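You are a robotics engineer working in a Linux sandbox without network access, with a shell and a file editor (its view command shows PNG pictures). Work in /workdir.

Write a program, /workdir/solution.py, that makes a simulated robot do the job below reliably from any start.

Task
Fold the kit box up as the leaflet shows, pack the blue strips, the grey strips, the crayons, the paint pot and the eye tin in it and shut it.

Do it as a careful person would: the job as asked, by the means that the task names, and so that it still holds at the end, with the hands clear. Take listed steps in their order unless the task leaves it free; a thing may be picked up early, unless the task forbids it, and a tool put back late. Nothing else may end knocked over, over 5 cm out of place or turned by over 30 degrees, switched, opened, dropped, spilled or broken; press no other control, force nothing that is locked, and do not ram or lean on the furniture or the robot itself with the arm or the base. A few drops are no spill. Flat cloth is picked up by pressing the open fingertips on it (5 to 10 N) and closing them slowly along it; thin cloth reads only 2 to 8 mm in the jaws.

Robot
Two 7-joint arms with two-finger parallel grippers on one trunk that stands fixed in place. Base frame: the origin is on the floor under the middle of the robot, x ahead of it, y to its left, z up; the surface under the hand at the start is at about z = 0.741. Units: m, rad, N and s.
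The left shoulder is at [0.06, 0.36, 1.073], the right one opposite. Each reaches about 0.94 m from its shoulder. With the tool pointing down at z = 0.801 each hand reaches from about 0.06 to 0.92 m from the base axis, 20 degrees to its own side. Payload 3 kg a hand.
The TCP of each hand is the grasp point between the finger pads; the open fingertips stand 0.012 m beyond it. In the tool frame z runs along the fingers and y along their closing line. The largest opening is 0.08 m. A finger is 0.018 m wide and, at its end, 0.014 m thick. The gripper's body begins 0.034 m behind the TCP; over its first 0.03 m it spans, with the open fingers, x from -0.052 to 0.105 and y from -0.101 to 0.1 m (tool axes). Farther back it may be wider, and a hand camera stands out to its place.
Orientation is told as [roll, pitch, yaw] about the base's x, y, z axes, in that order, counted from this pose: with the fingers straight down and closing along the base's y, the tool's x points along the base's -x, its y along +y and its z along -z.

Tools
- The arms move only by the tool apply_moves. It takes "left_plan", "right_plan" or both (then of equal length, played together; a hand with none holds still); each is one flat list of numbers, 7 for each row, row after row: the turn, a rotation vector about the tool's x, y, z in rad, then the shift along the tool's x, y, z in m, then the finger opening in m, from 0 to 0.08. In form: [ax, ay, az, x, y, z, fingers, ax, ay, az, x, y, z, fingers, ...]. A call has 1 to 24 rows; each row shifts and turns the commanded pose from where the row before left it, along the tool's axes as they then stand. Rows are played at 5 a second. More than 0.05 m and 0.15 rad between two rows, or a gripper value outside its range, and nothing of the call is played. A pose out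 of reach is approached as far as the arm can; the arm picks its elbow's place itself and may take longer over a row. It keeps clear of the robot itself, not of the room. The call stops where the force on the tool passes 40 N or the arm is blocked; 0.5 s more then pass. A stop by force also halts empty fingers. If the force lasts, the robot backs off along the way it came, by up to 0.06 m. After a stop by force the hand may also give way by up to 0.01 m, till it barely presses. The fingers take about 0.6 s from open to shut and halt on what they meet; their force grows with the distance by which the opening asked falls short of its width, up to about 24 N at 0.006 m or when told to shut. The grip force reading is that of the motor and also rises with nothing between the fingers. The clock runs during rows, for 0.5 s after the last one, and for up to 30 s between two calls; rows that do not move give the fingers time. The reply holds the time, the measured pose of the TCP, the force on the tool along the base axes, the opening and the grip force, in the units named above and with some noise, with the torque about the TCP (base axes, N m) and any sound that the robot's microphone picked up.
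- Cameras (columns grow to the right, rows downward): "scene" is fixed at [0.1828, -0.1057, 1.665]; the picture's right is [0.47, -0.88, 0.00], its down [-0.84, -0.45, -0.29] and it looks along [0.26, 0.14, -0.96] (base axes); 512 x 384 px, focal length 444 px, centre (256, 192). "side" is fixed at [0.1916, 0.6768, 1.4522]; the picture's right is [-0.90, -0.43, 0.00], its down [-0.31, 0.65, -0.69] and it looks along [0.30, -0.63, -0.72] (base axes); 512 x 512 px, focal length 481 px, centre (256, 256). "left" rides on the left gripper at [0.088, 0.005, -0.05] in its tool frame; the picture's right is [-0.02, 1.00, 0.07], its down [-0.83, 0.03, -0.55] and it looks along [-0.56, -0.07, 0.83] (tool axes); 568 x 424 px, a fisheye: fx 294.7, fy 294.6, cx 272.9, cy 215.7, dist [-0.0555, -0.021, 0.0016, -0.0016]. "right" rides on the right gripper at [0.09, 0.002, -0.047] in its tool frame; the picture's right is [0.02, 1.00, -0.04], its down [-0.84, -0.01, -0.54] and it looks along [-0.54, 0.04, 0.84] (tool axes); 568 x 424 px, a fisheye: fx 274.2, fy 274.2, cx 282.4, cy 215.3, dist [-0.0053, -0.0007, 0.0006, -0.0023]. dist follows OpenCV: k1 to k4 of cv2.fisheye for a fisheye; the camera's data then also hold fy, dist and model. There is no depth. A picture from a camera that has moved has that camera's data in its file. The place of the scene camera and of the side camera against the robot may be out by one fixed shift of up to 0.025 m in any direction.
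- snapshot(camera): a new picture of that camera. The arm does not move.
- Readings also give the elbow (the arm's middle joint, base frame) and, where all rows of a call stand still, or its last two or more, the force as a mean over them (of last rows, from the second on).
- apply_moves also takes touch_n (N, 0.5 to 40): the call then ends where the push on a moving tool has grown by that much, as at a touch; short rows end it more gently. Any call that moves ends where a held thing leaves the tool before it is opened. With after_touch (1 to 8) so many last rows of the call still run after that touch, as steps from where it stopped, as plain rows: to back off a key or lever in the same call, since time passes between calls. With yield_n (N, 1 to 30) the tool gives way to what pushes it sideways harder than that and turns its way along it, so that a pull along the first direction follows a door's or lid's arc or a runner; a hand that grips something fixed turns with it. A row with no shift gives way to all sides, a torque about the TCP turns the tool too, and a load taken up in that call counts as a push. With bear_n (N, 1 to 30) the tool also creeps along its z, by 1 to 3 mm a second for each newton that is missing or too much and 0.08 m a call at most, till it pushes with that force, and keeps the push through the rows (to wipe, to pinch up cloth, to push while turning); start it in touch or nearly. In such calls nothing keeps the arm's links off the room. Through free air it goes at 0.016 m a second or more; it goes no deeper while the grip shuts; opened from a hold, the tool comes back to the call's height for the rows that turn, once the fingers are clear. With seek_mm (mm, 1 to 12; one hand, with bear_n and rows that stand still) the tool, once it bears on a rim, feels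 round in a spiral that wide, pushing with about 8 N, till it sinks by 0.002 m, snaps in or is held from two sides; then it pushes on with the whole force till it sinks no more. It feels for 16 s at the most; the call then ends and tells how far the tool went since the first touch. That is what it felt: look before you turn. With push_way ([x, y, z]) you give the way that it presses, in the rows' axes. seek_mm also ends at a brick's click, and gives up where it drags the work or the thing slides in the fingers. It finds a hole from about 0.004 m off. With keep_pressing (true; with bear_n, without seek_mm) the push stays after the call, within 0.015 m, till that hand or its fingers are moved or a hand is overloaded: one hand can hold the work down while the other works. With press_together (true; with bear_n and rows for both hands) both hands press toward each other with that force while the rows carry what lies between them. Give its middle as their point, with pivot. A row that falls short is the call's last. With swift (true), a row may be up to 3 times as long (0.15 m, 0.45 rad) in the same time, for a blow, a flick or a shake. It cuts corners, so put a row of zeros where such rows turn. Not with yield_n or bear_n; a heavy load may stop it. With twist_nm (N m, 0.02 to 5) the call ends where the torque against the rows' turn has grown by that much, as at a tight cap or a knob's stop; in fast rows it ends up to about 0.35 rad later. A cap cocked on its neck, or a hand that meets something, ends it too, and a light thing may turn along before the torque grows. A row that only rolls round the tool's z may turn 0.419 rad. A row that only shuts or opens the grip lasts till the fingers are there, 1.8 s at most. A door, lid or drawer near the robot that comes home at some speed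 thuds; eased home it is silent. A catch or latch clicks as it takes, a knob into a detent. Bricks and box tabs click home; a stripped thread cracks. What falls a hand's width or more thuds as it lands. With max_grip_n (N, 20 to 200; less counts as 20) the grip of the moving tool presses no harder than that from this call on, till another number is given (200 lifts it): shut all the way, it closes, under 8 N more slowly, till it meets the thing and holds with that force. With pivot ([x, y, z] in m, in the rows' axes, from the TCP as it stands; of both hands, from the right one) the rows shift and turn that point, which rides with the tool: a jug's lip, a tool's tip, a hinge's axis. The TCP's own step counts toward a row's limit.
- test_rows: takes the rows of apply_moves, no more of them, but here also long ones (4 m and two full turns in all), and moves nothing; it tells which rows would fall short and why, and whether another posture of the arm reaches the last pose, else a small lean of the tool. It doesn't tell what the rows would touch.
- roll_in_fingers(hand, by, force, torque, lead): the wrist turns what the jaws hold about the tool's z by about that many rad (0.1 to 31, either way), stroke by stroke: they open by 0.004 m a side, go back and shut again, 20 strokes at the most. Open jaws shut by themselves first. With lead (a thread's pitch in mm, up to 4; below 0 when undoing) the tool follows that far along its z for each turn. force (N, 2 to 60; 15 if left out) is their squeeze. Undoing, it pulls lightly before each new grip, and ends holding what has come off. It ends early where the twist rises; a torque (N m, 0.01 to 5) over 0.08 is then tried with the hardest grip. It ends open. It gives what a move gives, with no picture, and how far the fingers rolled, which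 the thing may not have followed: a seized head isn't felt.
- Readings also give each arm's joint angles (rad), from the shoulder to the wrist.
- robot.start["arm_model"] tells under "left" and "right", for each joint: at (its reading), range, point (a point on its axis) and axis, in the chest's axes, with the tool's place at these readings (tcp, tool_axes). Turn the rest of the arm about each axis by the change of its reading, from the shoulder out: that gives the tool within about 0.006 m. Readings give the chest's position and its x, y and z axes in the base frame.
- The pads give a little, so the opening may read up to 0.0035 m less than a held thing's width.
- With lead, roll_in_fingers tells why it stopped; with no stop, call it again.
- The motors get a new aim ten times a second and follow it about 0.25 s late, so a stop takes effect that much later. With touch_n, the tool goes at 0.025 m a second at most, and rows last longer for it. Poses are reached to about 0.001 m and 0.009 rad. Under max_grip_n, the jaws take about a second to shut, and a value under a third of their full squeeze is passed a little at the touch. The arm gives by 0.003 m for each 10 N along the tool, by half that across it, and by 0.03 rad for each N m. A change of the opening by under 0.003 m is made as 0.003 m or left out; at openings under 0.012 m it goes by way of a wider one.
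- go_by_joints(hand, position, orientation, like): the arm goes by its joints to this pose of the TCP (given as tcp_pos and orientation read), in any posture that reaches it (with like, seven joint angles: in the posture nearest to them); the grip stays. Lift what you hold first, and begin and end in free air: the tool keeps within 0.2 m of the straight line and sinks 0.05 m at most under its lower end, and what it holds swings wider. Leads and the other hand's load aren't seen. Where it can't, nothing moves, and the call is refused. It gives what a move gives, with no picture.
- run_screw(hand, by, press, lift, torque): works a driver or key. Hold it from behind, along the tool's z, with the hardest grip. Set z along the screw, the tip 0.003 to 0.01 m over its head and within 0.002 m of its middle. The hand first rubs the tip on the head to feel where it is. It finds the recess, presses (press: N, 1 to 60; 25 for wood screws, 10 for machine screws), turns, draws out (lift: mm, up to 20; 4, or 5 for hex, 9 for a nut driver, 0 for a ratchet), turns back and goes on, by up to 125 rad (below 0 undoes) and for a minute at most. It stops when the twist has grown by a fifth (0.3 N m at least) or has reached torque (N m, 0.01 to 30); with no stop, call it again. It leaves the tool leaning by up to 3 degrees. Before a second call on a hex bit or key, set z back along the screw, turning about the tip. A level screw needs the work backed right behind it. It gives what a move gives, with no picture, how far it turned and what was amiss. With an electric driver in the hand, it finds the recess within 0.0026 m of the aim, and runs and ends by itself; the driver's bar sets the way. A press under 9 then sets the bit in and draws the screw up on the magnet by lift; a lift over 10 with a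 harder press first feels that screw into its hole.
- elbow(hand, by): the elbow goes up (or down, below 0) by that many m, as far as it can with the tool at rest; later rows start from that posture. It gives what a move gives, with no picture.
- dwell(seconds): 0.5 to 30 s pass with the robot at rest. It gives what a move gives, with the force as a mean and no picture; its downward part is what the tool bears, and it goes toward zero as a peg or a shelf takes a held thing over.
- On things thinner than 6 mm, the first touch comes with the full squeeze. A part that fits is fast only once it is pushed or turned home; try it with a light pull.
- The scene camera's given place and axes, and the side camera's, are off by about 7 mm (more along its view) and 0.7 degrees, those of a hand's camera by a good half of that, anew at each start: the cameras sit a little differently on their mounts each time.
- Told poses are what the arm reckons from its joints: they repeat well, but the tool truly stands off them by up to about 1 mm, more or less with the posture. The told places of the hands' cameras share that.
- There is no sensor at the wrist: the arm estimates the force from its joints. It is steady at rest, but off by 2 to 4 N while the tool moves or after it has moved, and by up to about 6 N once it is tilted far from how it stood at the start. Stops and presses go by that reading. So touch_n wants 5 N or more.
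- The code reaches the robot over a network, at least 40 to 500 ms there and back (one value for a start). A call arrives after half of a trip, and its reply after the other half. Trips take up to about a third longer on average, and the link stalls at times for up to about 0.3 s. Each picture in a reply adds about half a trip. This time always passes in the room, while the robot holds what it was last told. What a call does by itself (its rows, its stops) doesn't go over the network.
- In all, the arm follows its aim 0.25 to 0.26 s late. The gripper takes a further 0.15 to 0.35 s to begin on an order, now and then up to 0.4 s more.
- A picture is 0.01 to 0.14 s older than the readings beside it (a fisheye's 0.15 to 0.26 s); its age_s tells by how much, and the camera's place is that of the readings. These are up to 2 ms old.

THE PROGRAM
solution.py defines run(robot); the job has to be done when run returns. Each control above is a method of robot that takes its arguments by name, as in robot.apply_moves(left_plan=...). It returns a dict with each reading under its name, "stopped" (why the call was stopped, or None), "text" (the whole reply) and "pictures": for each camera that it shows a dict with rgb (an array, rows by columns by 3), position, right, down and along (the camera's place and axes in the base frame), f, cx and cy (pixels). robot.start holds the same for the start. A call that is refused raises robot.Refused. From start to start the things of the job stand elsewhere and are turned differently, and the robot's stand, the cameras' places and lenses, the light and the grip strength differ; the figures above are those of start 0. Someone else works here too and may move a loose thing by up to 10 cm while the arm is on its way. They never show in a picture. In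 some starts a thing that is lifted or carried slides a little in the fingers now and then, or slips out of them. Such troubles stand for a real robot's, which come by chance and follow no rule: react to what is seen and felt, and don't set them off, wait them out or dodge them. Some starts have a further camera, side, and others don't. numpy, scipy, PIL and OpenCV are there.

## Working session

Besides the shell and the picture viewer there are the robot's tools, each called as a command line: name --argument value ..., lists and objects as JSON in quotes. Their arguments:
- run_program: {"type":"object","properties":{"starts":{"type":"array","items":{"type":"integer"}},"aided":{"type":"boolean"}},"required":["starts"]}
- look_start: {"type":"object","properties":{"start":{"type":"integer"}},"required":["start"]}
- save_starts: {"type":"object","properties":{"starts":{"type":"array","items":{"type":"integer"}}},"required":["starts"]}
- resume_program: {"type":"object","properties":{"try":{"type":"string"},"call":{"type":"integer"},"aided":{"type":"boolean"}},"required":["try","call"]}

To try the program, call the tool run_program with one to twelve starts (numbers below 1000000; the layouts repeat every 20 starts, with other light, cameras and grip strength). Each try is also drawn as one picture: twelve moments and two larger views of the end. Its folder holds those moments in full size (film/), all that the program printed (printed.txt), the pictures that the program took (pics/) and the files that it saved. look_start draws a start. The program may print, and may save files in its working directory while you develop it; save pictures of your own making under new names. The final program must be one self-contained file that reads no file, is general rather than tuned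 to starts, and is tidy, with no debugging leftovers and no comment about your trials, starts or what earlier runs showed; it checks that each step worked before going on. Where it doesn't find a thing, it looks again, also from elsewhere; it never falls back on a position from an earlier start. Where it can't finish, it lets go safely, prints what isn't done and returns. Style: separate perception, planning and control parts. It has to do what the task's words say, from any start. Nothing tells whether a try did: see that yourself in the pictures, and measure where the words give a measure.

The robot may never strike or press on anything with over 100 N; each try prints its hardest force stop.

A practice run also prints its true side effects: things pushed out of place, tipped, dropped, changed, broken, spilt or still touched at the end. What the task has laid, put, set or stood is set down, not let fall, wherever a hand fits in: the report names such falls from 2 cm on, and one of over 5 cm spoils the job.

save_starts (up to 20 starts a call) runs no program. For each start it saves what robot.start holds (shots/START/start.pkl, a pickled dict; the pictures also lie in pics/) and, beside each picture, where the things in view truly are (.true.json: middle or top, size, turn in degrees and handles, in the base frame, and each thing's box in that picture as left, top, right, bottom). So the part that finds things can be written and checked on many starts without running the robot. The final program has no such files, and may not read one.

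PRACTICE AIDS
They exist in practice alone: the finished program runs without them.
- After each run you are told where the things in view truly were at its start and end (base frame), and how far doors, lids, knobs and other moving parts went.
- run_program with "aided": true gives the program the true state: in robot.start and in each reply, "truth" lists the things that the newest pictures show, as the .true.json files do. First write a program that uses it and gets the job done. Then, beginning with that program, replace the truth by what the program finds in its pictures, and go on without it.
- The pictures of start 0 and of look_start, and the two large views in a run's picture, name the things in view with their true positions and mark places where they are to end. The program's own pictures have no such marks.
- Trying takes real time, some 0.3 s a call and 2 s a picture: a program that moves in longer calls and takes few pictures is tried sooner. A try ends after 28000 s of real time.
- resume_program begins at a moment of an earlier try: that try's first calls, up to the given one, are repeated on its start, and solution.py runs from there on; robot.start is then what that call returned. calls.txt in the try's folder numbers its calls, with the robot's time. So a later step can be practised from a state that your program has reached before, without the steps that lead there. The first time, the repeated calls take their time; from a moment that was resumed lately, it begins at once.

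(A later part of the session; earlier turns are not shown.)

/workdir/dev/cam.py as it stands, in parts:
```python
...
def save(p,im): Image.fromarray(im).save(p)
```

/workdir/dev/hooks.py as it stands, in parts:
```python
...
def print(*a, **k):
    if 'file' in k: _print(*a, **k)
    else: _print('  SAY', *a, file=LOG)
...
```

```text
truly, at the start (base frame, m): kit box middle [0.527, 0.152, 0.751], turned -10.0 degrees; blue strips middle [0.553, -0.154, 0.767], turned 101.0 degrees; kit box inside top [0.527, 0.154, 0.753], turned -10.0 degrees; grey strips middle [0.485, -0.168, 0.767], turned 86.0 degrees; crayons middle [0.363, -0.182, 0.766], turned -89.0 degrees; paint pot middle [0.432, -0.142, 0.775], turned 117.0 degrees; eye tin middle [0.421, -0.23, 0.769], turned -18.0 degrees; box leaflet middle [0.766, 0.12, 0.882], turned -99.0 degrees; kit box right back ear middle [0.647, 0.233, 0.751], turned to 0.0 degrees (shut 90.0, open 0.0); kit box right side middle [0.631, 0.135, 0.751], turned to 0.0 degrees (shut 90.0, open 0.0); kit box back wall middle [0.544, 0.251, 0.751], turned to -0.0 degrees (shut 90.0, open 0.0); kit box right lid wing middle [0.654, 0.332, 0.751], turned to 0.0 degrees (shut 90.0, open 0.0); packing board middle [0.455, -0.174, 0.753], turned -85.0 degrees; kit box right front ear middle [0.613, 0.034, 0.751], turned to -0.0 degrees (shut 90.0, open 0.0); kit box lid middle [0.56, 0.345, 0.751], turned to 0.0 degrees (shut 90.0, open 0.0); kit box front wall middle [0.51, 0.053, 0.751], turned to -0.0 degrees (shut 90.0, open 0.0)
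truly, at the end (base frame, m): kit box middle [0.444, 0.161, 0.751], turned 0.0 degrees; blue strips middle [0.394, 0.163, 0.762], turned 90.0 degrees; kit box inside top [0.444, 0.163, 0.753], turned 0.0 degrees; grey strips middle [0.444, 0.164, 0.762], turned 90.0 degrees; crayons middle [0.423, 0.141, 0.781], turned 0.0 degrees; paint pot middle [0.491, 0.18, 0.77], turned -174.0 degrees; eye tin middle [0.419, 0.191, 0.783], turned -38.0 degrees; kit box wall top middle [0.444, 0.088, 0.798], turned to 90.4 degrees (shut 90.0, open 0.0); kit box front wall middle [0.444, 0.084, 0.775], turned to 89.4 degrees (shut 90.0, open 0.0); kit box lid flap middle [0.444, 0.096, 0.782], turned to 87.8 degrees (shut 90.0, open 0.0); kit box inner wall middle [0.444, 0.092, 0.775], turned to 88.8 degrees (shut 90.0, open 0.0); kit box back wall middle [0.444, 0.239, 0.775], turned to 87.2 degrees (shut 90.0, open 0.0); kit box right front ear middle [0.496, 0.088, 0.775], turned to 89.6 degrees (shut 90.0, open 0.0); kit box left front ear middle [0.391, 0.088, 0.775], turned to 89.6 degrees (shut 90.0, open 0.0); kit box right back ear middle [0.5, 0.235, 0.775], turned to 89.4 degrees (shut 90.0, open 0.0); kit box left back ear middle [0.389, 0.235, 0.775], turned to 89.4 degrees (shut 90.0, open 0.0)
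truly, parts that move: kit box right back ear turns from 90 (shut) to 0 (open) degrees: 0 at the start, -26 to 163.2 on the way, 89.4 at the end; kit box right side turns from 90 (shut) to 0 (open) degrees: 0 at the start, 0 to 145.4 on the way, 89.2 at the end; kit box back wall turns from 90 (shut) to 0 (open) degrees: -0 at the start, -1.5 to 90.6 on the way, 87.2 at the end; kit box right lid wing turns from 90 (shut) to 0 (open) degrees: 0 at the start, 0 to 160.5 on the way, 92.1 at the end; kit box right front ear turns from 90 (shut) to 0 (open) degrees: -0 at the start, -12 to 162.3 on the way, 89.6 at the end; kit box lid turns from 90 (shut) to 0 (open) degrees: 0 at the start, -3.3 to 91.5 on the way, 91.5 at the end; kit box front wall turns from 90 (shut) to 0 (open) degrees: -0 at the start, -0 to 90.6 on the way, 89.4 at the end; kit box lid flap turns from 90 (shut) to 0 (open) degrees: 0 at the start, 0 to 122.4 on the way, 87.8 at the end
pack the blue strips: it has moved
The box is folded, packed and shut.

start 223: the program ran to its end; ended at 1348 s after 659 calls; force stops 1, the hardest at 40 N; side effects: none; picture: runs/085_start223/film.png
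truly, at the start (base frame, m): kit box middle [0.448, 0.242, 0.751], turned 37.0 degrees; blue strips middle [0.544, -0.056, 0.766], turned 117.0 degrees; kit box inside top [0.447, 0.243, 0.752], turned 37.0 degrees; grey strips middle [0.585, -0.016, 0.766], turned 112.0 degrees; crayons middle [0.421, -0.088, 0.766], turned 119.0 degrees; paint pot middle [0.469, -0.025, 0.774], turned 151.0 degrees; eye tin middle [0.508, -0.127, 0.769], turned 130.0 degrees; kit box right side middle [0.533, 0.304, 0.751], turned to -0.0 degrees (shut 90.0, open 0.0); box leaflet middle [0.765, 0.255, 0.882], turned -92.0 degrees; kit box right front ear middle [0.593, 0.222, 0.751], turned to -0.0 degrees (shut 90.0, open 0.0); kit box right back ear middle [0.473, 0.384, 0.751], turned to 0.0 degrees (shut 90.0, open 0.0); packing board middle [0.514, -0.073, 0.753], turned -69.0 degrees; kit box front wall middle [0.508, 0.161, 0.751], turned to -0.0 degrees (shut 90.0, open 0.0); kit box back wall middle [0.388, 0.322, 0.751], turned to -0.0 degrees (shut 90.0, open 0.0); kit box wall top middle [0.524, 0.139, 0.751], turned to -0.0 degrees (shut 90.0, open 0.0); kit box inner wall middle [0.54, 0.118, 0.751], turned to 0.0 degrees (shut 90.0, open 0.0)
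truly, at the end (base frame, m): kit box middle [0.449, 0.231, 0.751], turned 10.0 degrees; blue strips middle [0.4, 0.221, 0.762], turned 100.0 degrees; kit box inside top [0.449, 0.232, 0.752], turned 10.0 degrees; grey strips middle [0.452, 0.233, 0.762], turned 100.0 degrees; crayons middle [0.427, 0.204, 0.78], turned -170.0 degrees; paint pot middle [0.491, 0.257, 0.77], turned -128.0 degrees; eye tin middle [0.422, 0.255, 0.783], turned 120.0 degrees; kit box wall top middle [0.462, 0.158, 0.798], turned to 89.8 degrees (shut 90.0, open 0.0); kit box front wall middle [0.463, 0.155, 0.774], turned to 89.4 degrees (shut 90.0, open 0.0); kit box lid flap middle [0.461, 0.166, 0.781], turned to 87.5 degrees (shut 90.0, open 0.0); kit box inner wall middle [0.462, 0.162, 0.775], turned to 89.3 degrees (shut 90.0, open 0.0); kit box back wall middle [0.435, 0.307, 0.774], turned to 87.2 degrees (shut 90.0, open 0.0); kit box left front ear middle [0.411, 0.149, 0.775], turned to 89.6 degrees (shut 90.0, open 0.0); kit box right front ear middle [0.514, 0.168, 0.775], turned to 89.6 degrees (shut 90.0, open 0.0); kit box right back ear middle [0.49, 0.313, 0.775], turned to 89.4 degrees (shut 90.0, open 0.0); kit box left back ear middle [0.382, 0.293, 0.775], turned to 89.4 degrees (shut 90.0, open 0.0)
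truly, parts that move: kit box right side turns from 90 (shut) to 0 (open) degrees: -0 at the start, -0 to 145.2 on the way, 89.3 at the end; kit box right front ear turns from 90 (shut) to 0 (open) degrees: -0 at the start, -11.8 to 161.9 on the way, 89.6 at the end; kit box right back ear turns from 90 (shut) to 0 (open) degrees: 0 at the start, -25.5 to 163.8 on the way, 89.4 at the end; kit box front wall turns from 90 (shut) to 0 (open) degrees: -0 at the start, -0 to 90.6 on the way, 89.4 at the end; kit box back wall turns from 90 (shut) to 0 (open) degrees: -0 at the start, -0.7 to 90.6 on the way, 87.2 at the end; kit box wall top turns from 90 (shut) to 0 (open) degrees: -0 at the start, -0 to 97.8 on the way, 89.8 at the end; kit box inner wall turns from 90 (shut) to 0 (open) degrees: 0 at the start, 0 to 107.3 on the way, 89.3 at the end; kit box left side turns from 90 (shut) to 0 (open) degrees: 0 at the start, 0 to 144.5 on the way, 89.3 at the end
The box is folded, packed and shut.

start 224: the program ran to its end; ended at 1516 s after 644 calls; force stops 0; side effects: none; picture: runs/085_start224/film.png
truly, at the start (base frame, m): kit box middle [0.528, 0.122, 0.742], turned -19.0 degrees; blue strips middle [0.536, -0.227, 0.759], turned 56.0 degrees; kit box inside top [0.528, 0.123, 0.744], turned -19.0 degrees; grey strips middle [0.585, -0.242, 0.759], turned -128.0 degrees; crayons middle [0.394, -0.184, 0.758], turned 67.0 degrees; paint pot middle [0.456, -0.173, 0.767], turned -32.0 degrees; eye tin middle [0.445, -0.259, 0.76], turned -79.0 degrees; box leaflet middle [0.816, 0.095, 0.874], turned -95.0 degrees; kit box right back ear middle [0.659, 0.183, 0.742], turned to 0.0 degrees (shut 90.0, open 0.0); kit box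 right side middle [0.628, 0.088, 0.742], turned to 0.0 degrees (shut 90.0, open 0.0); kit box back wall middle [0.56, 0.217, 0.742], turned to -0.0 degrees (shut 90.0, open 0.0); kit box right lid wing middle [0.681, 0.279, 0.742], turned to 0.0 degrees (shut 90.0, open 0.0); kit box right front ear middle [0.595, -0.009, 0.742], turned to -0.0 degrees (shut 90.0, open 0.0); kit box lid middle [0.59, 0.307, 0.742], turned to 0.0 degrees (shut 90.0, open 0.0); kit box front wall middle [0.496, 0.027, 0.742], turned to -0.0 degrees (shut 90.0, open 0.0); kit box left back ear middle [0.46, 0.25, 0.742], turned to 0.0 degrees (shut 90.0, open 0.0)
truly, at the end (base frame, m): kit box middle [0.498, 0.141, 0.742], turned 0.0 degrees; blue strips middle [0.449, 0.143, 0.754], turned 90.0 degrees; kit box inside top [0.498, 0.143, 0.744], turned 0.0 degrees; grey strips middle [0.503, 0.144, 0.754], turned -90.0 degrees; crayons middle [0.476, 0.122, 0.772], turned -180.0 degrees; paint pot middle [0.543, 0.162, 0.761], turned 38.0 degrees; eye tin middle [0.474, 0.172, 0.774], turned -99.0 degrees; kit box wall top middle [0.498, 0.068, 0.79], turned to 90.1 degrees (shut 90.0, open 0.0); kit box lid flap middle [0.498, 0.076, 0.775], turned to 88.3 degrees (shut 90.0, open 0.0); kit box front wall middle [0.498, 0.065, 0.766], turned to 89.4 degrees (shut 90.0, open 0.0); kit box inner wall middle [0.498, 0.072, 0.766], turned to 89.1 degrees (shut 90.0, open 0.0); kit box back wall middle [0.498, 0.219, 0.766], turned to 87.2 degrees (shut 90.0, open 0.0); kit box right front ear middle [0.551, 0.068, 0.766], turned to 89.6 degrees (shut 90.0, open 0.0); kit box left front ear middle [0.445, 0.068, 0.766], turned to 89.6 degrees (shut 90.0, open 0.0); kit box right back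 ear middle [0.554, 0.215, 0.766], turned to 89.4 degrees (shut 90.0, open 0.0); kit box left back ear middle [0.443, 0.215, 0.766], turned to 89.4 degrees (shut 90.0, open 0.0)
truly, parts that move: kit box right back ear turns from 90 (shut) to 0 (open) degrees: 0 at the start, -23.2 to 164.5 on the way, 89.4 at the end; kit box right side turns from 90 (shut) to 0 (open) degrees: 0 at the start, 0 to 144.3 on the way, 89.3 at the end; kit box back wall turns from 90 (shut) to 0 (open) degrees: -0 at the start, -1.5 to 90.6 on the way, 87.2 at the end; kit box right lid wing turns from 90 (shut) to 0 (open) degrees: 0 at the start, 0 to 161.5 on the way, 93.2 at the end; kit box right front ear turns from 90 (shut) to 0 (open) degrees: -0 at the start, -10.3 to 161.9 on the way, 89.6 at the end; kit box lid turns from 90 (shut) to 0 (open) degrees: 0 at the start, -3.2 to 91 on the way, 91 at the end; kit box front wall turns from 90 (shut) to 0 (open) degrees: -0 at the start, -0 to 90.6 on the way, 89.4 at the end; kit box left back ear turns from 90 (shut) to 0 (open) degrees: 0 at the start, -12.7 to 162.5 on the way, 89.4 at the end
The box is folded, packed and shut.

start 225: the program ran to its end; ended at 1324 s after 643 calls; force stops 0; side effects: none; picture: runs/085_start225/film.png
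truly, at the start (base frame, m): kit box middle [0.512, 0.174, 0.733], turned 20.0 degrees; blue strips middle [0.595, -0.072, 0.748], turned 117.0 degrees; kit box inside top [0.511, 0.176, 0.734], turned 20.0 degrees; grey strips middle [0.551, -0.121, 0.748], turned -69.0 degrees; crayons middle [0.416, -0.165, 0.749], turned 114.0 degrees; paint pot middle [0.453, -0.098, 0.757], turned 35.0 degrees; eye tin middle [0.495, -0.164, 0.75], turned 164.0 degrees; box leaflet middle [0.795, 0.207, 0.864], turned -102.0 degrees; kit box right side middle [0.61, 0.211, 0.733], turned to 0.0 degrees (shut 90.0, open 0.0); kit box right front ear middle [0.646, 0.115, 0.733], turned to -0.0 degrees (shut 90.0, open 0.0); kit box right back ear middle [0.575, 0.304, 0.733], turned to 0.0 degrees (shut 90.0, open 0.0); kit box front wall middle [0.546, 0.08, 0.733], turned to -0.0 degrees (shut 90.0, open 0.0); kit box back wall middle [0.477, 0.268, 0.733], turned to -0.0 degrees (shut 90.0, open 0.0); packing board middle [0.505, -0.122, 0.735], turned -73.0 degrees; kit box wall top middle [0.556, 0.055, 0.733], turned to -0.0 degrees (shut 90.0, open 0.0); kit box inner wall middle [0.565, 0.03, 0.733], turned to 0.0 degrees (shut 90.0, open 0.0)
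truly, at the end (base frame, m): kit box middle [0.454, 0.212, 0.733], turned 2.0 degrees; blue strips middle [0.403, 0.211, 0.743], turned 92.0 degrees; kit box inside top [0.454, 0.213, 0.734], turned 2.0 degrees; grey strips middle [0.459, 0.215, 0.743], turned -88.0 degrees; crayons middle [0.43, 0.189, 0.761], turned -178.0 degrees; paint pot middle [0.5, 0.232, 0.752], turned 106.0 degrees; eye tin middle [0.428, 0.242, 0.762], turned 146.0 degrees; kit box wall top middle [0.457, 0.138, 0.78], turned to 90.0 degrees (shut 90.0, open 0.0); kit box front wall middle [0.457, 0.135, 0.757], turned to 89.4 degrees (shut 90.0, open 0.0); kit box lid flap middle [0.456, 0.147, 0.764], turned to 87.8 degrees (shut 90.0, open 0.0); kit box inner wall middle [0.457, 0.142, 0.757], turned to 89.1 degrees (shut 90.0, open 0.0); kit box back wall middle [0.452, 0.289, 0.757], turned to 87.2 degrees (shut 90.0, open 0.0); kit box right front ear middle [0.509, 0.14, 0.757], turned to 89.6 degrees (shut 90.0, open 0.0); kit box left front ear middle [0.404, 0.137, 0.757], turned to 89.6 degrees (shut 90.0, open 0.0); kit box right back ear middle [0.507, 0.287, 0.757], turned to 89.4 degrees (shut 90.0, open 0.0); kit box left back ear middle [0.397, 0.283, 0.757], turned to 89.4 degrees (shut 90.0, open 0.0)
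truly, parts that move: kit box right side turns from 90 (shut) to 0 (open) degrees: 0 at the start, 0 to 145.3 on the way, 89.3 at the end; kit box right front ear turns from 90 (shut) to 0 (open) degrees: -0 at the start, -12 to 162.2 on the way, 89.6 at the end; kit box right back ear turns from 90 (shut) to 0 (open) degrees: 0 at the start, -25.7 to 162.8 on the way, 89.4 at the end; kit box front wall turns from 90 (shut) to 0 (open) degrees: -0 at the start, -0 to 90.7 on the way, 89.4 at the end; kit box back wall turns from 90 (shut) to 0 (open) degrees: -0 at the start, -0.9 to 90.6 on the way, 87.2 at the end; kit box wall top turns from 90 (shut) to 0 (open) degrees: -0 at the start, -0.1 to 97.6 on the way, 90 at the end; kit box inner wall turns from 90 (shut) to 0 (open) degrees: 0 at the start, 0 to 106.7 on the way, 89.1 at the end; kit box right lid wing turns from 90 (shut) to 0 (open) degrees: 0 at the start, 0 to 160 on the way, 92 at the end
The box is folded, packed and shut.

start 226: the program ran to its end; ended at 1386 s after 623 calls; force stops 0; side effects: none; picture: runs/085_start226/film.png
truly, at the start (base frame, m): kit box middle [0.492, 0.129, 0.733], turned -15.0 degrees; blue strips middle [0.542, -0.157, 0.748], turned 90.0 degrees; kit box inside top [0.493, 0.131, 0.734], turned -15.0 degrees; grey strips middle [0.491, -0.186, 0.748], turned -83.0 degrees; crayons middle [0.352, -0.188, 0.748], turned 92.0 degrees; paint pot middle [0.404, -0.16, 0.755], turned 153.0 degrees; eye tin middle [0.432, -0.223, 0.75], turned 38.0 degrees; packing board middle [0.445, -0.19, 0.735], turned -91.0 degrees; box leaflet middle [0.766, 0.141, 0.864], turned -96.0 degrees; kit box right back ear middle [0.62, 0.199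, 0.733], turned to 0.0 degrees (shut 90.0, open 0.0); kit box right side middle [0.594, 0.102, 0.733], turned to 0.0 degrees (shut 90.0, open 0.0); kit box inner wall middle [0.453, -0.019, 0.733], turned to 0.0 degrees (shut 90.0, open 0.0); kit box right lid wing middle [0.635, 0.296, 0.733], turned to 0.0 degrees (shut 90.0, open 0.0); kit box right front ear middle [0.568, 0.003, 0.733], turned to -0.0 degrees (shut 90.0, open 0.0); kit box back wall middle [0.518, 0.226, 0.733], turned to -0.0 degrees (shut 90.0, open 0.0); kit box wall top middle [0.46, 0.006, 0.733], turned to -0.0 degrees (shut 90.0, open 0.0)
truly, at the end (base frame, m): kit box middle [0.444, 0.147, 0.733], turned 0.0 degrees; blue strips middle [0.392, 0.149, 0.744], turned 90.0 degrees; kit box inside top [0.444, 0.149, 0.734], turned 0.0 degrees; grey strips middle [0.443, 0.148, 0.744], turned -90.0 degrees; crayons middle [0.419, 0.127, 0.761], turned -179.0 degrees; paint pot middle [0.491, 0.166, 0.75], turned -136.0 degrees; eye tin middle [0.418, 0.175, 0.764], turned 18.0 degrees; kit box wall top middle [0.444, 0.073, 0.78], turned to 90.4 degrees (shut 90.0, open 0.0); kit box front wall middle [0.444, 0.07, 0.757], turned to 89.4 degrees (shut 90.0, open 0.0); kit box lid flap middle [0.444, 0.082, 0.764], turned to 87.8 degrees (shut 90.0, open 0.0); kit box inner wall middle [0.444, 0.077, 0.757], turned to 88.7 degrees (shut 90.0, open 0.0); kit box back wall middle [0.444, 0.225, 0.757], turned to 87.2 degrees (shut 90.0, open 0.0); kit box right front ear middle [0.496, 0.073, 0.757], turned to 89.6 degrees (shut 90.0, open 0.0); kit box left front ear middle [0.391, 0.073, 0.757], turned to 89.6 degrees (shut 90.0, open 0.0); kit box right back ear middle [0.499, 0.22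, 0.757], turned to 89.4 degrees (shut 90.0, open 0.0); kit box left back ear middle [0.389, 0.22, 0.757], turned to 89.4 degrees (shut 90.0, open 0.0)
truly, parts that move: kit box right back ear turns from 90 (shut) to 0 (open) degrees: 0 at the start, -27 to 162.4 on the way, 89.4 at the end; kit box right side turns from 90 (shut) to 0 (open) degrees: 0 at the start, 0 to 145.7 on the way, 89.3 at the end; kit box inner wall turns from 90 (shut) to 0 (open) degrees: 0 at the start, 0 to 107.4 on the way, 88.7 at the end; kit box right lid wing turns from 90 (shut) to 0 (open) degrees: 0 at the start, 0 to 160.3 on the way, 92.4 at the end; kit box right front ear turns from 90 (shut) to 0 (open) degrees: -0 at the start, -12.7 to 162.9 on the way, 89.6 at the end; kit box back wall turns from 90 (shut) to 0 (open) degrees: -0 at the start, -1 to 90.6 on the way, 87.2 at the end; kit box wall top turns from 90 (shut) to 0 (open) degrees: -0 at the start, -0 to 97.7 on the way, 90.4 at the end; kit box lid turns from 90 (shut) to 0 (open) degrees: 0 at the start, -2.3 to 91.6 on the way, 91.6 at the end
The box is folded, packed and shut.

start 227: the program ran to its end; ended at 1447 s after 631 calls; force stops 0; side effects: none; picture: runs/085_start227/film.png
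truly, at the start (base frame, m): kit box middle [0.462, 0.212, 0.747], turned -4.0 degrees; blue strips middle [0.59, -0.084, 0.763], turned -85.0 degrees; kit box inside top [0.462, 0.214, 0.749], turned -4.0 degrees; grey strips middle [0.533, -0.088, 0.763], turned 85.0 degrees; crayons middle [0.408, -0.098, 0.763], turned 88.0 degrees; paint pot middle [0.462, -0.067, 0.771], turned 87.0 degrees; eye tin middle [0.47, -0.125, 0.765], turned 0.0 degrees; packing board middle [0.508, -0.097, 0.75], turned -89.0 degrees; kit box right back ear middle [0.574, 0.304, 0.747], turned to 0.0 degrees (shut 90.0, open 0.0); box leaflet middle [0.776, 0.261, 0.879], turned -88.0 degrees; kit box right lid wing middle [0.571, 0.403, 0.747], turned to 0.0 degrees (shut 90.0, open 0.0); kit box back wall middle [0.469, 0.312, 0.747], turned to -0.0 degrees (shut 90.0, open 0.0); kit box lid middle [0.476, 0.407, 0.747], turned to 0.0 degrees (shut 90.0, open 0.0); kit box right side middle [0.567, 0.204, 0.747], turned to 0.0 degrees (shut 90.0, open 0.0); kit box lid flap middle [0.483, 0.497, 0.747], turned to 0.0 degrees (shut 90.0, open 0.0); kit box inner wall middle [0.451, 0.059, 0.747], turned to 0.0 degrees (shut 90.0, open 0.0)
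truly, at the end (base frame, m): kit box middle [0.451, 0.212, 0.747], turned 0.0 degrees; blue strips middle [0.402, 0.214, 0.759], turned -90.0 degrees; kit box inside top [0.451, 0.214, 0.749], turned 0.0 degrees; grey strips middle [0.456, 0.214, 0.759], turned 90.0 degrees; crayons middle [0.425, 0.191, 0.778], turned 180.0 degrees; paint pot middle [0.497, 0.232, 0.766], turned 157.0 degrees; eye tin middle [0.428, 0.242, 0.78], turned -20.0 degrees; kit box wall top middle [0.452, 0.139, 0.795], turned to 90.5 degrees (shut 90.0, open 0.0); kit box front wall middle [0.452, 0.136, 0.771], turned to 89.4 degrees (shut 90.0, open 0.0); kit box lid flap middle [0.452, 0.147, 0.777], turned to 87.2 degrees (shut 90.0, open 0.0); kit box inner wall middle [0.452, 0.143, 0.771], turned to 88.6 degrees (shut 90.0, open 0.0); kit box back wall middle [0.451, 0.29, 0.771], turned to 87.3 degrees (shut 90.0, open 0.0); kit box right front ear middle [0.504, 0.139, 0.771], turned to 89.6 degrees (shut 90.0, open 0.0); kit box left front ear middle [0.399, 0.139, 0.771], turned to 89.6 degrees (shut 90.0, open 0.0); kit box right back ear middle [0.506, 0.286, 0.771], turned to 89.4 degrees (shut 90.0, open 0.0); kit box left back ear middle [0.396, 0.286, 0.771], turned to 89.4 degrees (shut 90.0, open 0.0)
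truly, parts that move: kit box right back ear turns from 90 (shut) to 0 (open) degrees: 0 at the start, -26 to 163 on the way, 89.4 at the end; kit box right lid wing turns from 90 (shut) to 0 (open) degrees: 0 at the start, 0 to 158.5 on the way, 91.6 at the end; kit box back wall turns from 90 (shut) to 0 (open) degrees: -0 at the start, -0.4 to 90.6 on the way, 87.3 at the end; kit box lid turns from 90 (shut) to 0 (open) degrees: 0 at the start, -1 to 92.3 on the way, 92.3 at the end; kit box right side turns from 90 (shut) to 0 (open) degrees: 0 at the start, 0 to 145.4 on the way, 89.4 at the end; kit box lid flap turns from 90 (shut) to 0 (open) degrees: 0 at the start, 0 to 119.5 on the way, 87.2 at the end; kit box inner wall turns from 90 (shut) to 0 (open) degrees: 0 at the start, 0 to 106 on the way, 88.6 at the end; kit box left side turns from 90 (shut) to 0 (open) degrees: 0 at the start, 0 to 144 on the way, 89.4 at the end
The box is folded, packed and shut.

start 228: the program ran to its end; ended at 1340 s after 630 calls; force stops 0; side effects: none; picture: runs/085_start228/film.png
truly, at the start (base frame, m): kit box middle [0.477, 0.191, 0.742], turned 21.0 degrees; blue strips middle [0.613, -0.076, 0.757], turned 99.0 degrees; kit box inside top [0.476, 0.192, 0.744], turned 21.0 degrees; grey strips middle [0.556, -0.108, 0.757], turned 95.0 degrees; crayons middle [0.431, -0.088, 0.757], turned 98.0 degrees; paint pot middle [0.478, -0.015, 0.766], turned -66.0 degrees; eye tin middle [0.502, -0.148, 0.76], turned 137.0 degrees; kit box right back ear middle [0.538, 0.322, 0.742], turned to 0.0 degrees (shut 90.0, open 0.0); kit box right side middle [0.575, 0.229, 0.742], turned to 0.0 degrees (shut 90.0, open 0.0); kit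 box back wall middle [0.44, 0.284, 0.742], turned to -0.0 degrees (shut 90.0, open 0.0); kit box right lid wing middle [0.493, 0.41, 0.742], turned to 0.0 degrees (shut 90.0, open 0.0); kit box right front ear middle [0.612, 0.134, 0.742], turned to -0.0 degrees (shut 90.0, open 0.0); box leaflet middle [0.79, 0.209, 0.873], turned -98.0 degrees; kit box lid middle [0.406, 0.372, 0.742], turned to 0.0 degrees (shut 90.0, open 0.0); kit box front wall middle [0.514, 0.097, 0.742], turned to -0.0 degrees (shut 90.0, open 0.0); kit box left back ear middle [0.343, 0.245, 0.742], turned to 0.0 degrees (shut 90.0, open 0.0)
truly, at the end (base frame, m): kit box middle [0.454, 0.217, 0.742], turned 8.0 degrees; blue strips middle [0.405, 0.211, 0.752], turned 98.0 degrees; kit box inside top [0.454, 0.218, 0.744], turned 8.0 degrees; grey strips middle [0.461, 0.219, 0.752], turned 99.0 degrees; crayons middle [0.437, 0.193, 0.769], turned -171.0 degrees; paint pot middle [0.498, 0.243, 0.761], turned 12.0 degrees; eye tin middle [0.429, 0.244, 0.772], turned 125.0 degrees; kit box wall top middle [0.465, 0.144, 0.789], turned to 90.4 degrees (shut 90.0, open 0.0); kit box front wall middle [0.465, 0.141, 0.766], turned to 89.4 degrees (shut 90.0, open 0.0); kit box lid flap middle [0.464, 0.152, 0.774], turned to 88.2 degrees (shut 90.0, open 0.0); kit box inner wall middle [0.464, 0.148, 0.766], turned to 88.7 degrees (shut 90.0, open 0.0); kit box back wall middle [0.443, 0.294, 0.766], turned to 87.2 degrees (shut 90.0, open 0.0); kit box left front ear middle [0.413, 0.136, 0.766], turned to 89.6 degrees (shut 90.0, open 0.0); kit box right front ear middle [0.517, 0.152, 0.766], turned to 89.6 degrees (shut 90.0, open 0.0); kit box right back ear middle [0.498, 0.297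, 0.766], turned to 89.4 degrees (shut 90.0, open 0.0); kit box left back ear middle [0.389, 0.281, 0.766], turned to 89.4 degrees (shut 90.0, open 0.0)
truly, parts that move: kit box right back ear turns from 90 (shut) to 0 (open) degrees: 0 at the start, -26.9 to 163.2 on the way, 89.4 at the end; kit box right side turns from 90 (shut) to 0 (open) degrees: 0 at the start, 0 to 145.7 on the way, 89.3 at the end; kit box back wall turns from 90 (shut) to 0 (open) degrees: -0 at the start, -1.5 to 90.6 on the way, 87.2 at the end; kit box right lid wing turns from 90 (shut) to 0 (open) degrees: 0 at the start, 0 to 161.4 on the way, 92.7 at the end; kit box right front ear turns from 90 (shut) to 0 (open) degrees: -0 at the start, -12.7 to 172 on the way, 89.6 at the end; kit box lid turns from 90 (shut) to 0 (open) degrees: 0 at the start, -3.2 to 91.1 on the way, 91.1 at the end; kit box front wall turns from 90 (shut) to 0 (open) degrees: -0 at the start, -0 to 90.6 on the way, 89.4 at the end; kit box left back ear turns from 90 (shut) to 0 (open) degrees: 0 at the start, -11.9 to 164.4 on the way, 89.4 at the end
The box is folded, packed and shut.

start 229: the program ran to its end; ended at 1614 s after 634 calls; force stops 0; side effects: none; picture: runs/085_start229/film.png
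truly, at the start (base frame, m): kit box middle [0.469, 0.206, 0.736], turned 2.0 degrees; blue strips middle [0.585, -0.092, 0.753], turned -117.0 degrees; kit box inside top [0.469, 0.208, 0.738], turned 2.0 degrees; grey strips middle [0.522, -0.122, 0.753], turned 80.0 degrees; crayons middle [0.401, -0.08, 0.752], turned 76.0 degrees; paint pot middle [0.485, -0.036, 0.761], turned 158.0 degrees; eye tin middle [0.454, -0.134, 0.755], turned -14.0 degrees; box leaflet middle [0.75, 0.218, 0.868], turned -87.0 degrees; kit box right side middle [0.574, 0.21, 0.736], turned to 0.0 degrees (shut 90.0, open 0.0); kit box right front ear middle [0.578, 0.108, 0.736], turned to -0.0 degrees (shut 90.0, open 0.0); kit box right back ear middle [0.57, 0.31, 0.736], turned to 0.0 degrees (shut 90.0, open 0.0); packing board middle [0.492, -0.098, 0.739], turned -101.0 degrees; kit box front wall middle [0.473, 0.106, 0.736], turned to -0.0 degrees (shut 90.0, open 0.0); kit box back wall middle [0.465, 0.306, 0.736], turned to -0.0 degrees (shut 90.0, open 0.0); kit box wall top middle [0.474, 0.079, 0.736], turned to -0.0 degrees (shut 90.0, open 0.0); kit box inner wall middle [0.475, 0.052, 0.736], turned to 0.0 degrees (shut 90.0, open 0.0)
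truly, at the end (base frame, m): kit box middle [0.45, 0.228, 0.736], turned -6.0 degrees; blue strips middle [0.399, 0.236, 0.747], turned -96.0 degrees; kit box inside top [0.45, 0.23, 0.738], turned -6.0 degrees; grey strips middle [0.45, 0.228, 0.747], turned 84.0 degrees; crayons middle [0.423, 0.21, 0.766], turned 174.0 degrees; paint pot middle [0.501, 0.243, 0.755], turned -139.0 degrees; eye tin middle [0.428, 0.261, 0.768], turned -41.0 degrees; kit box wall top middle [0.442, 0.155, 0.784], turned to 87.2 degrees (shut 90.0, open 0.0); kit box front wall middle [0.441, 0.152, 0.76], turned to 89.4 degrees (shut 90.0, open 0.0); kit box lid flap middle [0.443, 0.163, 0.768], turned to 87.9 degrees (shut 90.0, open 0.0); kit box inner wall middle [0.442, 0.159, 0.761], turned to 91.9 degrees (shut 90.0, open 0.0); kit box back wall middle [0.458, 0.306, 0.76], turned to 87.2 degrees (shut 90.0, open 0.0); kit box right front ear middle [0.494, 0.149, 0.76], turned to 89.6 degrees (shut 90.0, open 0.0); kit box left front ear middle [0.389, 0.161, 0.76], turned to 89.6 degrees (shut 90.0, open 0.0); kit box left back ear middle [0.403, 0.307, 0.76], turned to 89.4 degrees (shut 90.0, open 0.0); kit box right back ear middle [0.513, 0.295, 0.76], turned to 89.4 degrees (shut 90.0, open 0.0)
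truly, parts that move: kit box right side turns from 90 (shut) to 0 (open) degrees: 0 at the start, 0 to 146.4 on the way, 89.2 at the end; kit box right front ear turns from 90 (shut) to 0 (open) degrees: -0 at the start, -13.3 to 162.4 on the way, 89.6 at the end; kit box right back ear turns from 90 (shut) to 0 (open) degrees: 0 at the start, -27.9 to 163.3 on the way, 89.4 at the end; kit box front wall turns from 90 (shut) to 0 (open) degrees: -0 at the start, -0 to 90.7 on the way, 89.4 at the end; kit box back wall turns from 90 (shut) to 0 (open) degrees: -0 at the start, -1.9 to 90.6 on the way, 87.2 at the end; kit box wall top turns from 90 (shut) to 0 (open) degrees: -0 at the start, -0.1 to 89.4 on the way, 87.2 at the end; kit box inner wall turns from 90 (shut) to 0 (open) degrees: 0 at the start, 0 to 131.6 on the way, 91.9 at the end; kit box right lid wing turns from 90 (shut) to 0 (open) degrees: 0 at the start, 0 to 159.6 on the way, 92.8 at the end
The box is folded, packed and shut.
```

```bash
cd /workdir; ls runs/085_start223/film | head -20; python3 - <<'E'
from PIL import Image
im=Image.open('/workdir/runs/085_start223/film.png'); print(im.size)
E
```

```text
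00_0s.png
01_42s.png
02_89s.png
03_145s.png
04_218s.png
05_330s.png
06_456s.png
07_631s.png
08_822s.png
09_1028s.png
10_1206s.png
11_1348s.png
(1280, 1000)
```

View /workdir/runs/085_start223/film.png

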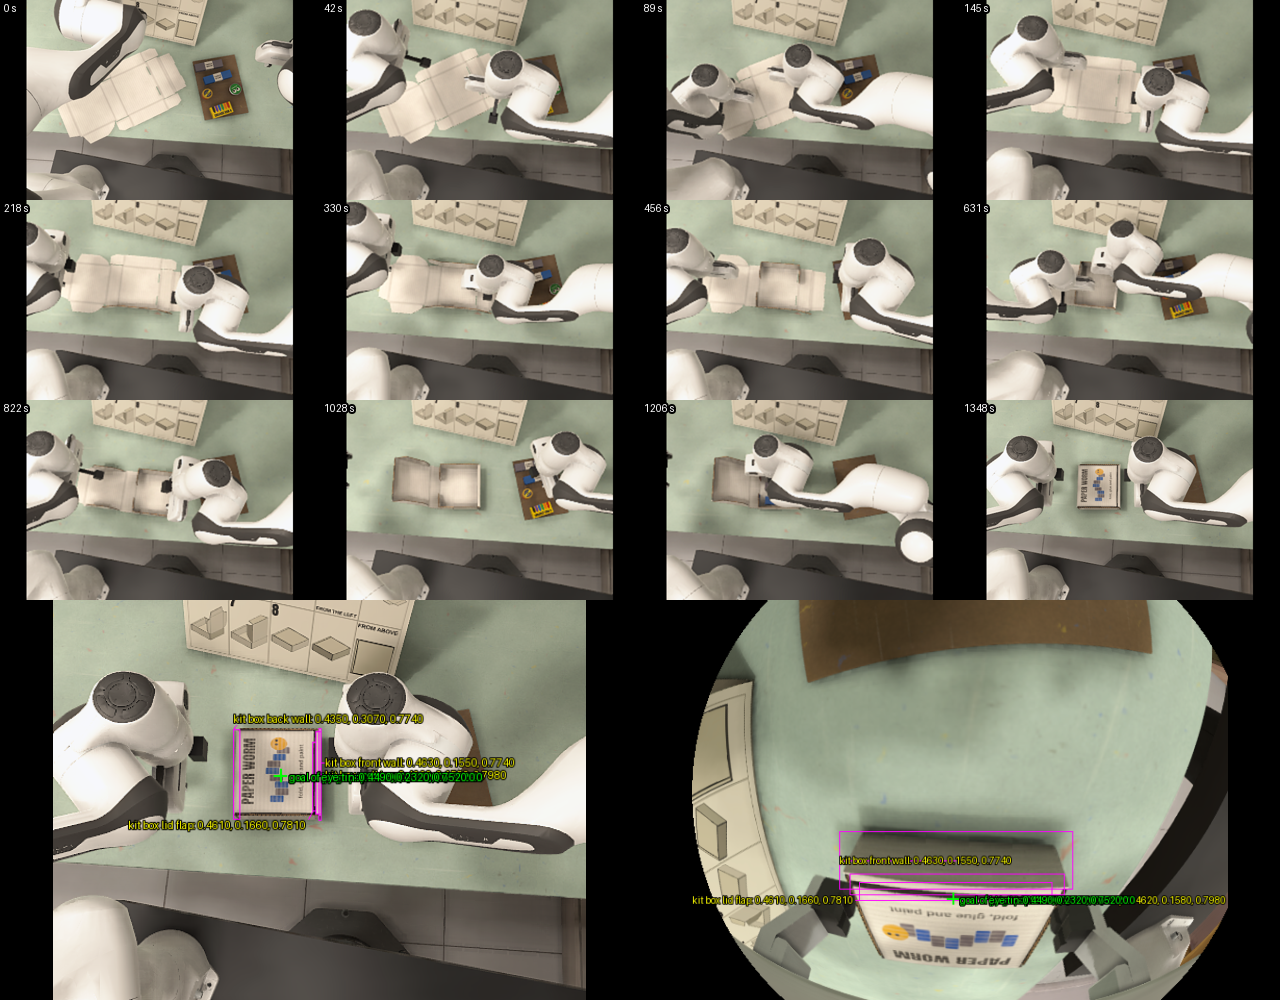

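```bash
cd /workdir; cat > dev/ends.py <<'E'
import sys,glob
from PIL import Image,ImageDraw
ds=sorted(glob.glob(f'/workdir/runs/{sys.argv[1]}_start*'))
W,H=384,288
out=Image.new('RGB',(W*4,H*((len(ds)+3)//4)))
for i,d in enumerate(ds):
    im=Image.open(sorted(glob.glob(d+'/film/*.png'))[-1]).convert('RGB'); w,h=im.size
    im=im.crop((int(w*.18),int(h*.1),int(w*.78),int(h*.7))).resize((W,H),Image.LANCZOS); ImageDraw.Draw(im).text((4,4),d[-3:],fill=(255,0,0))
    out.paste(im,(i%4*W,i//4*H))
out.save('/tmp/ends.png')
E
python3 dev/ends.py 085
```

```text
(no output)
```

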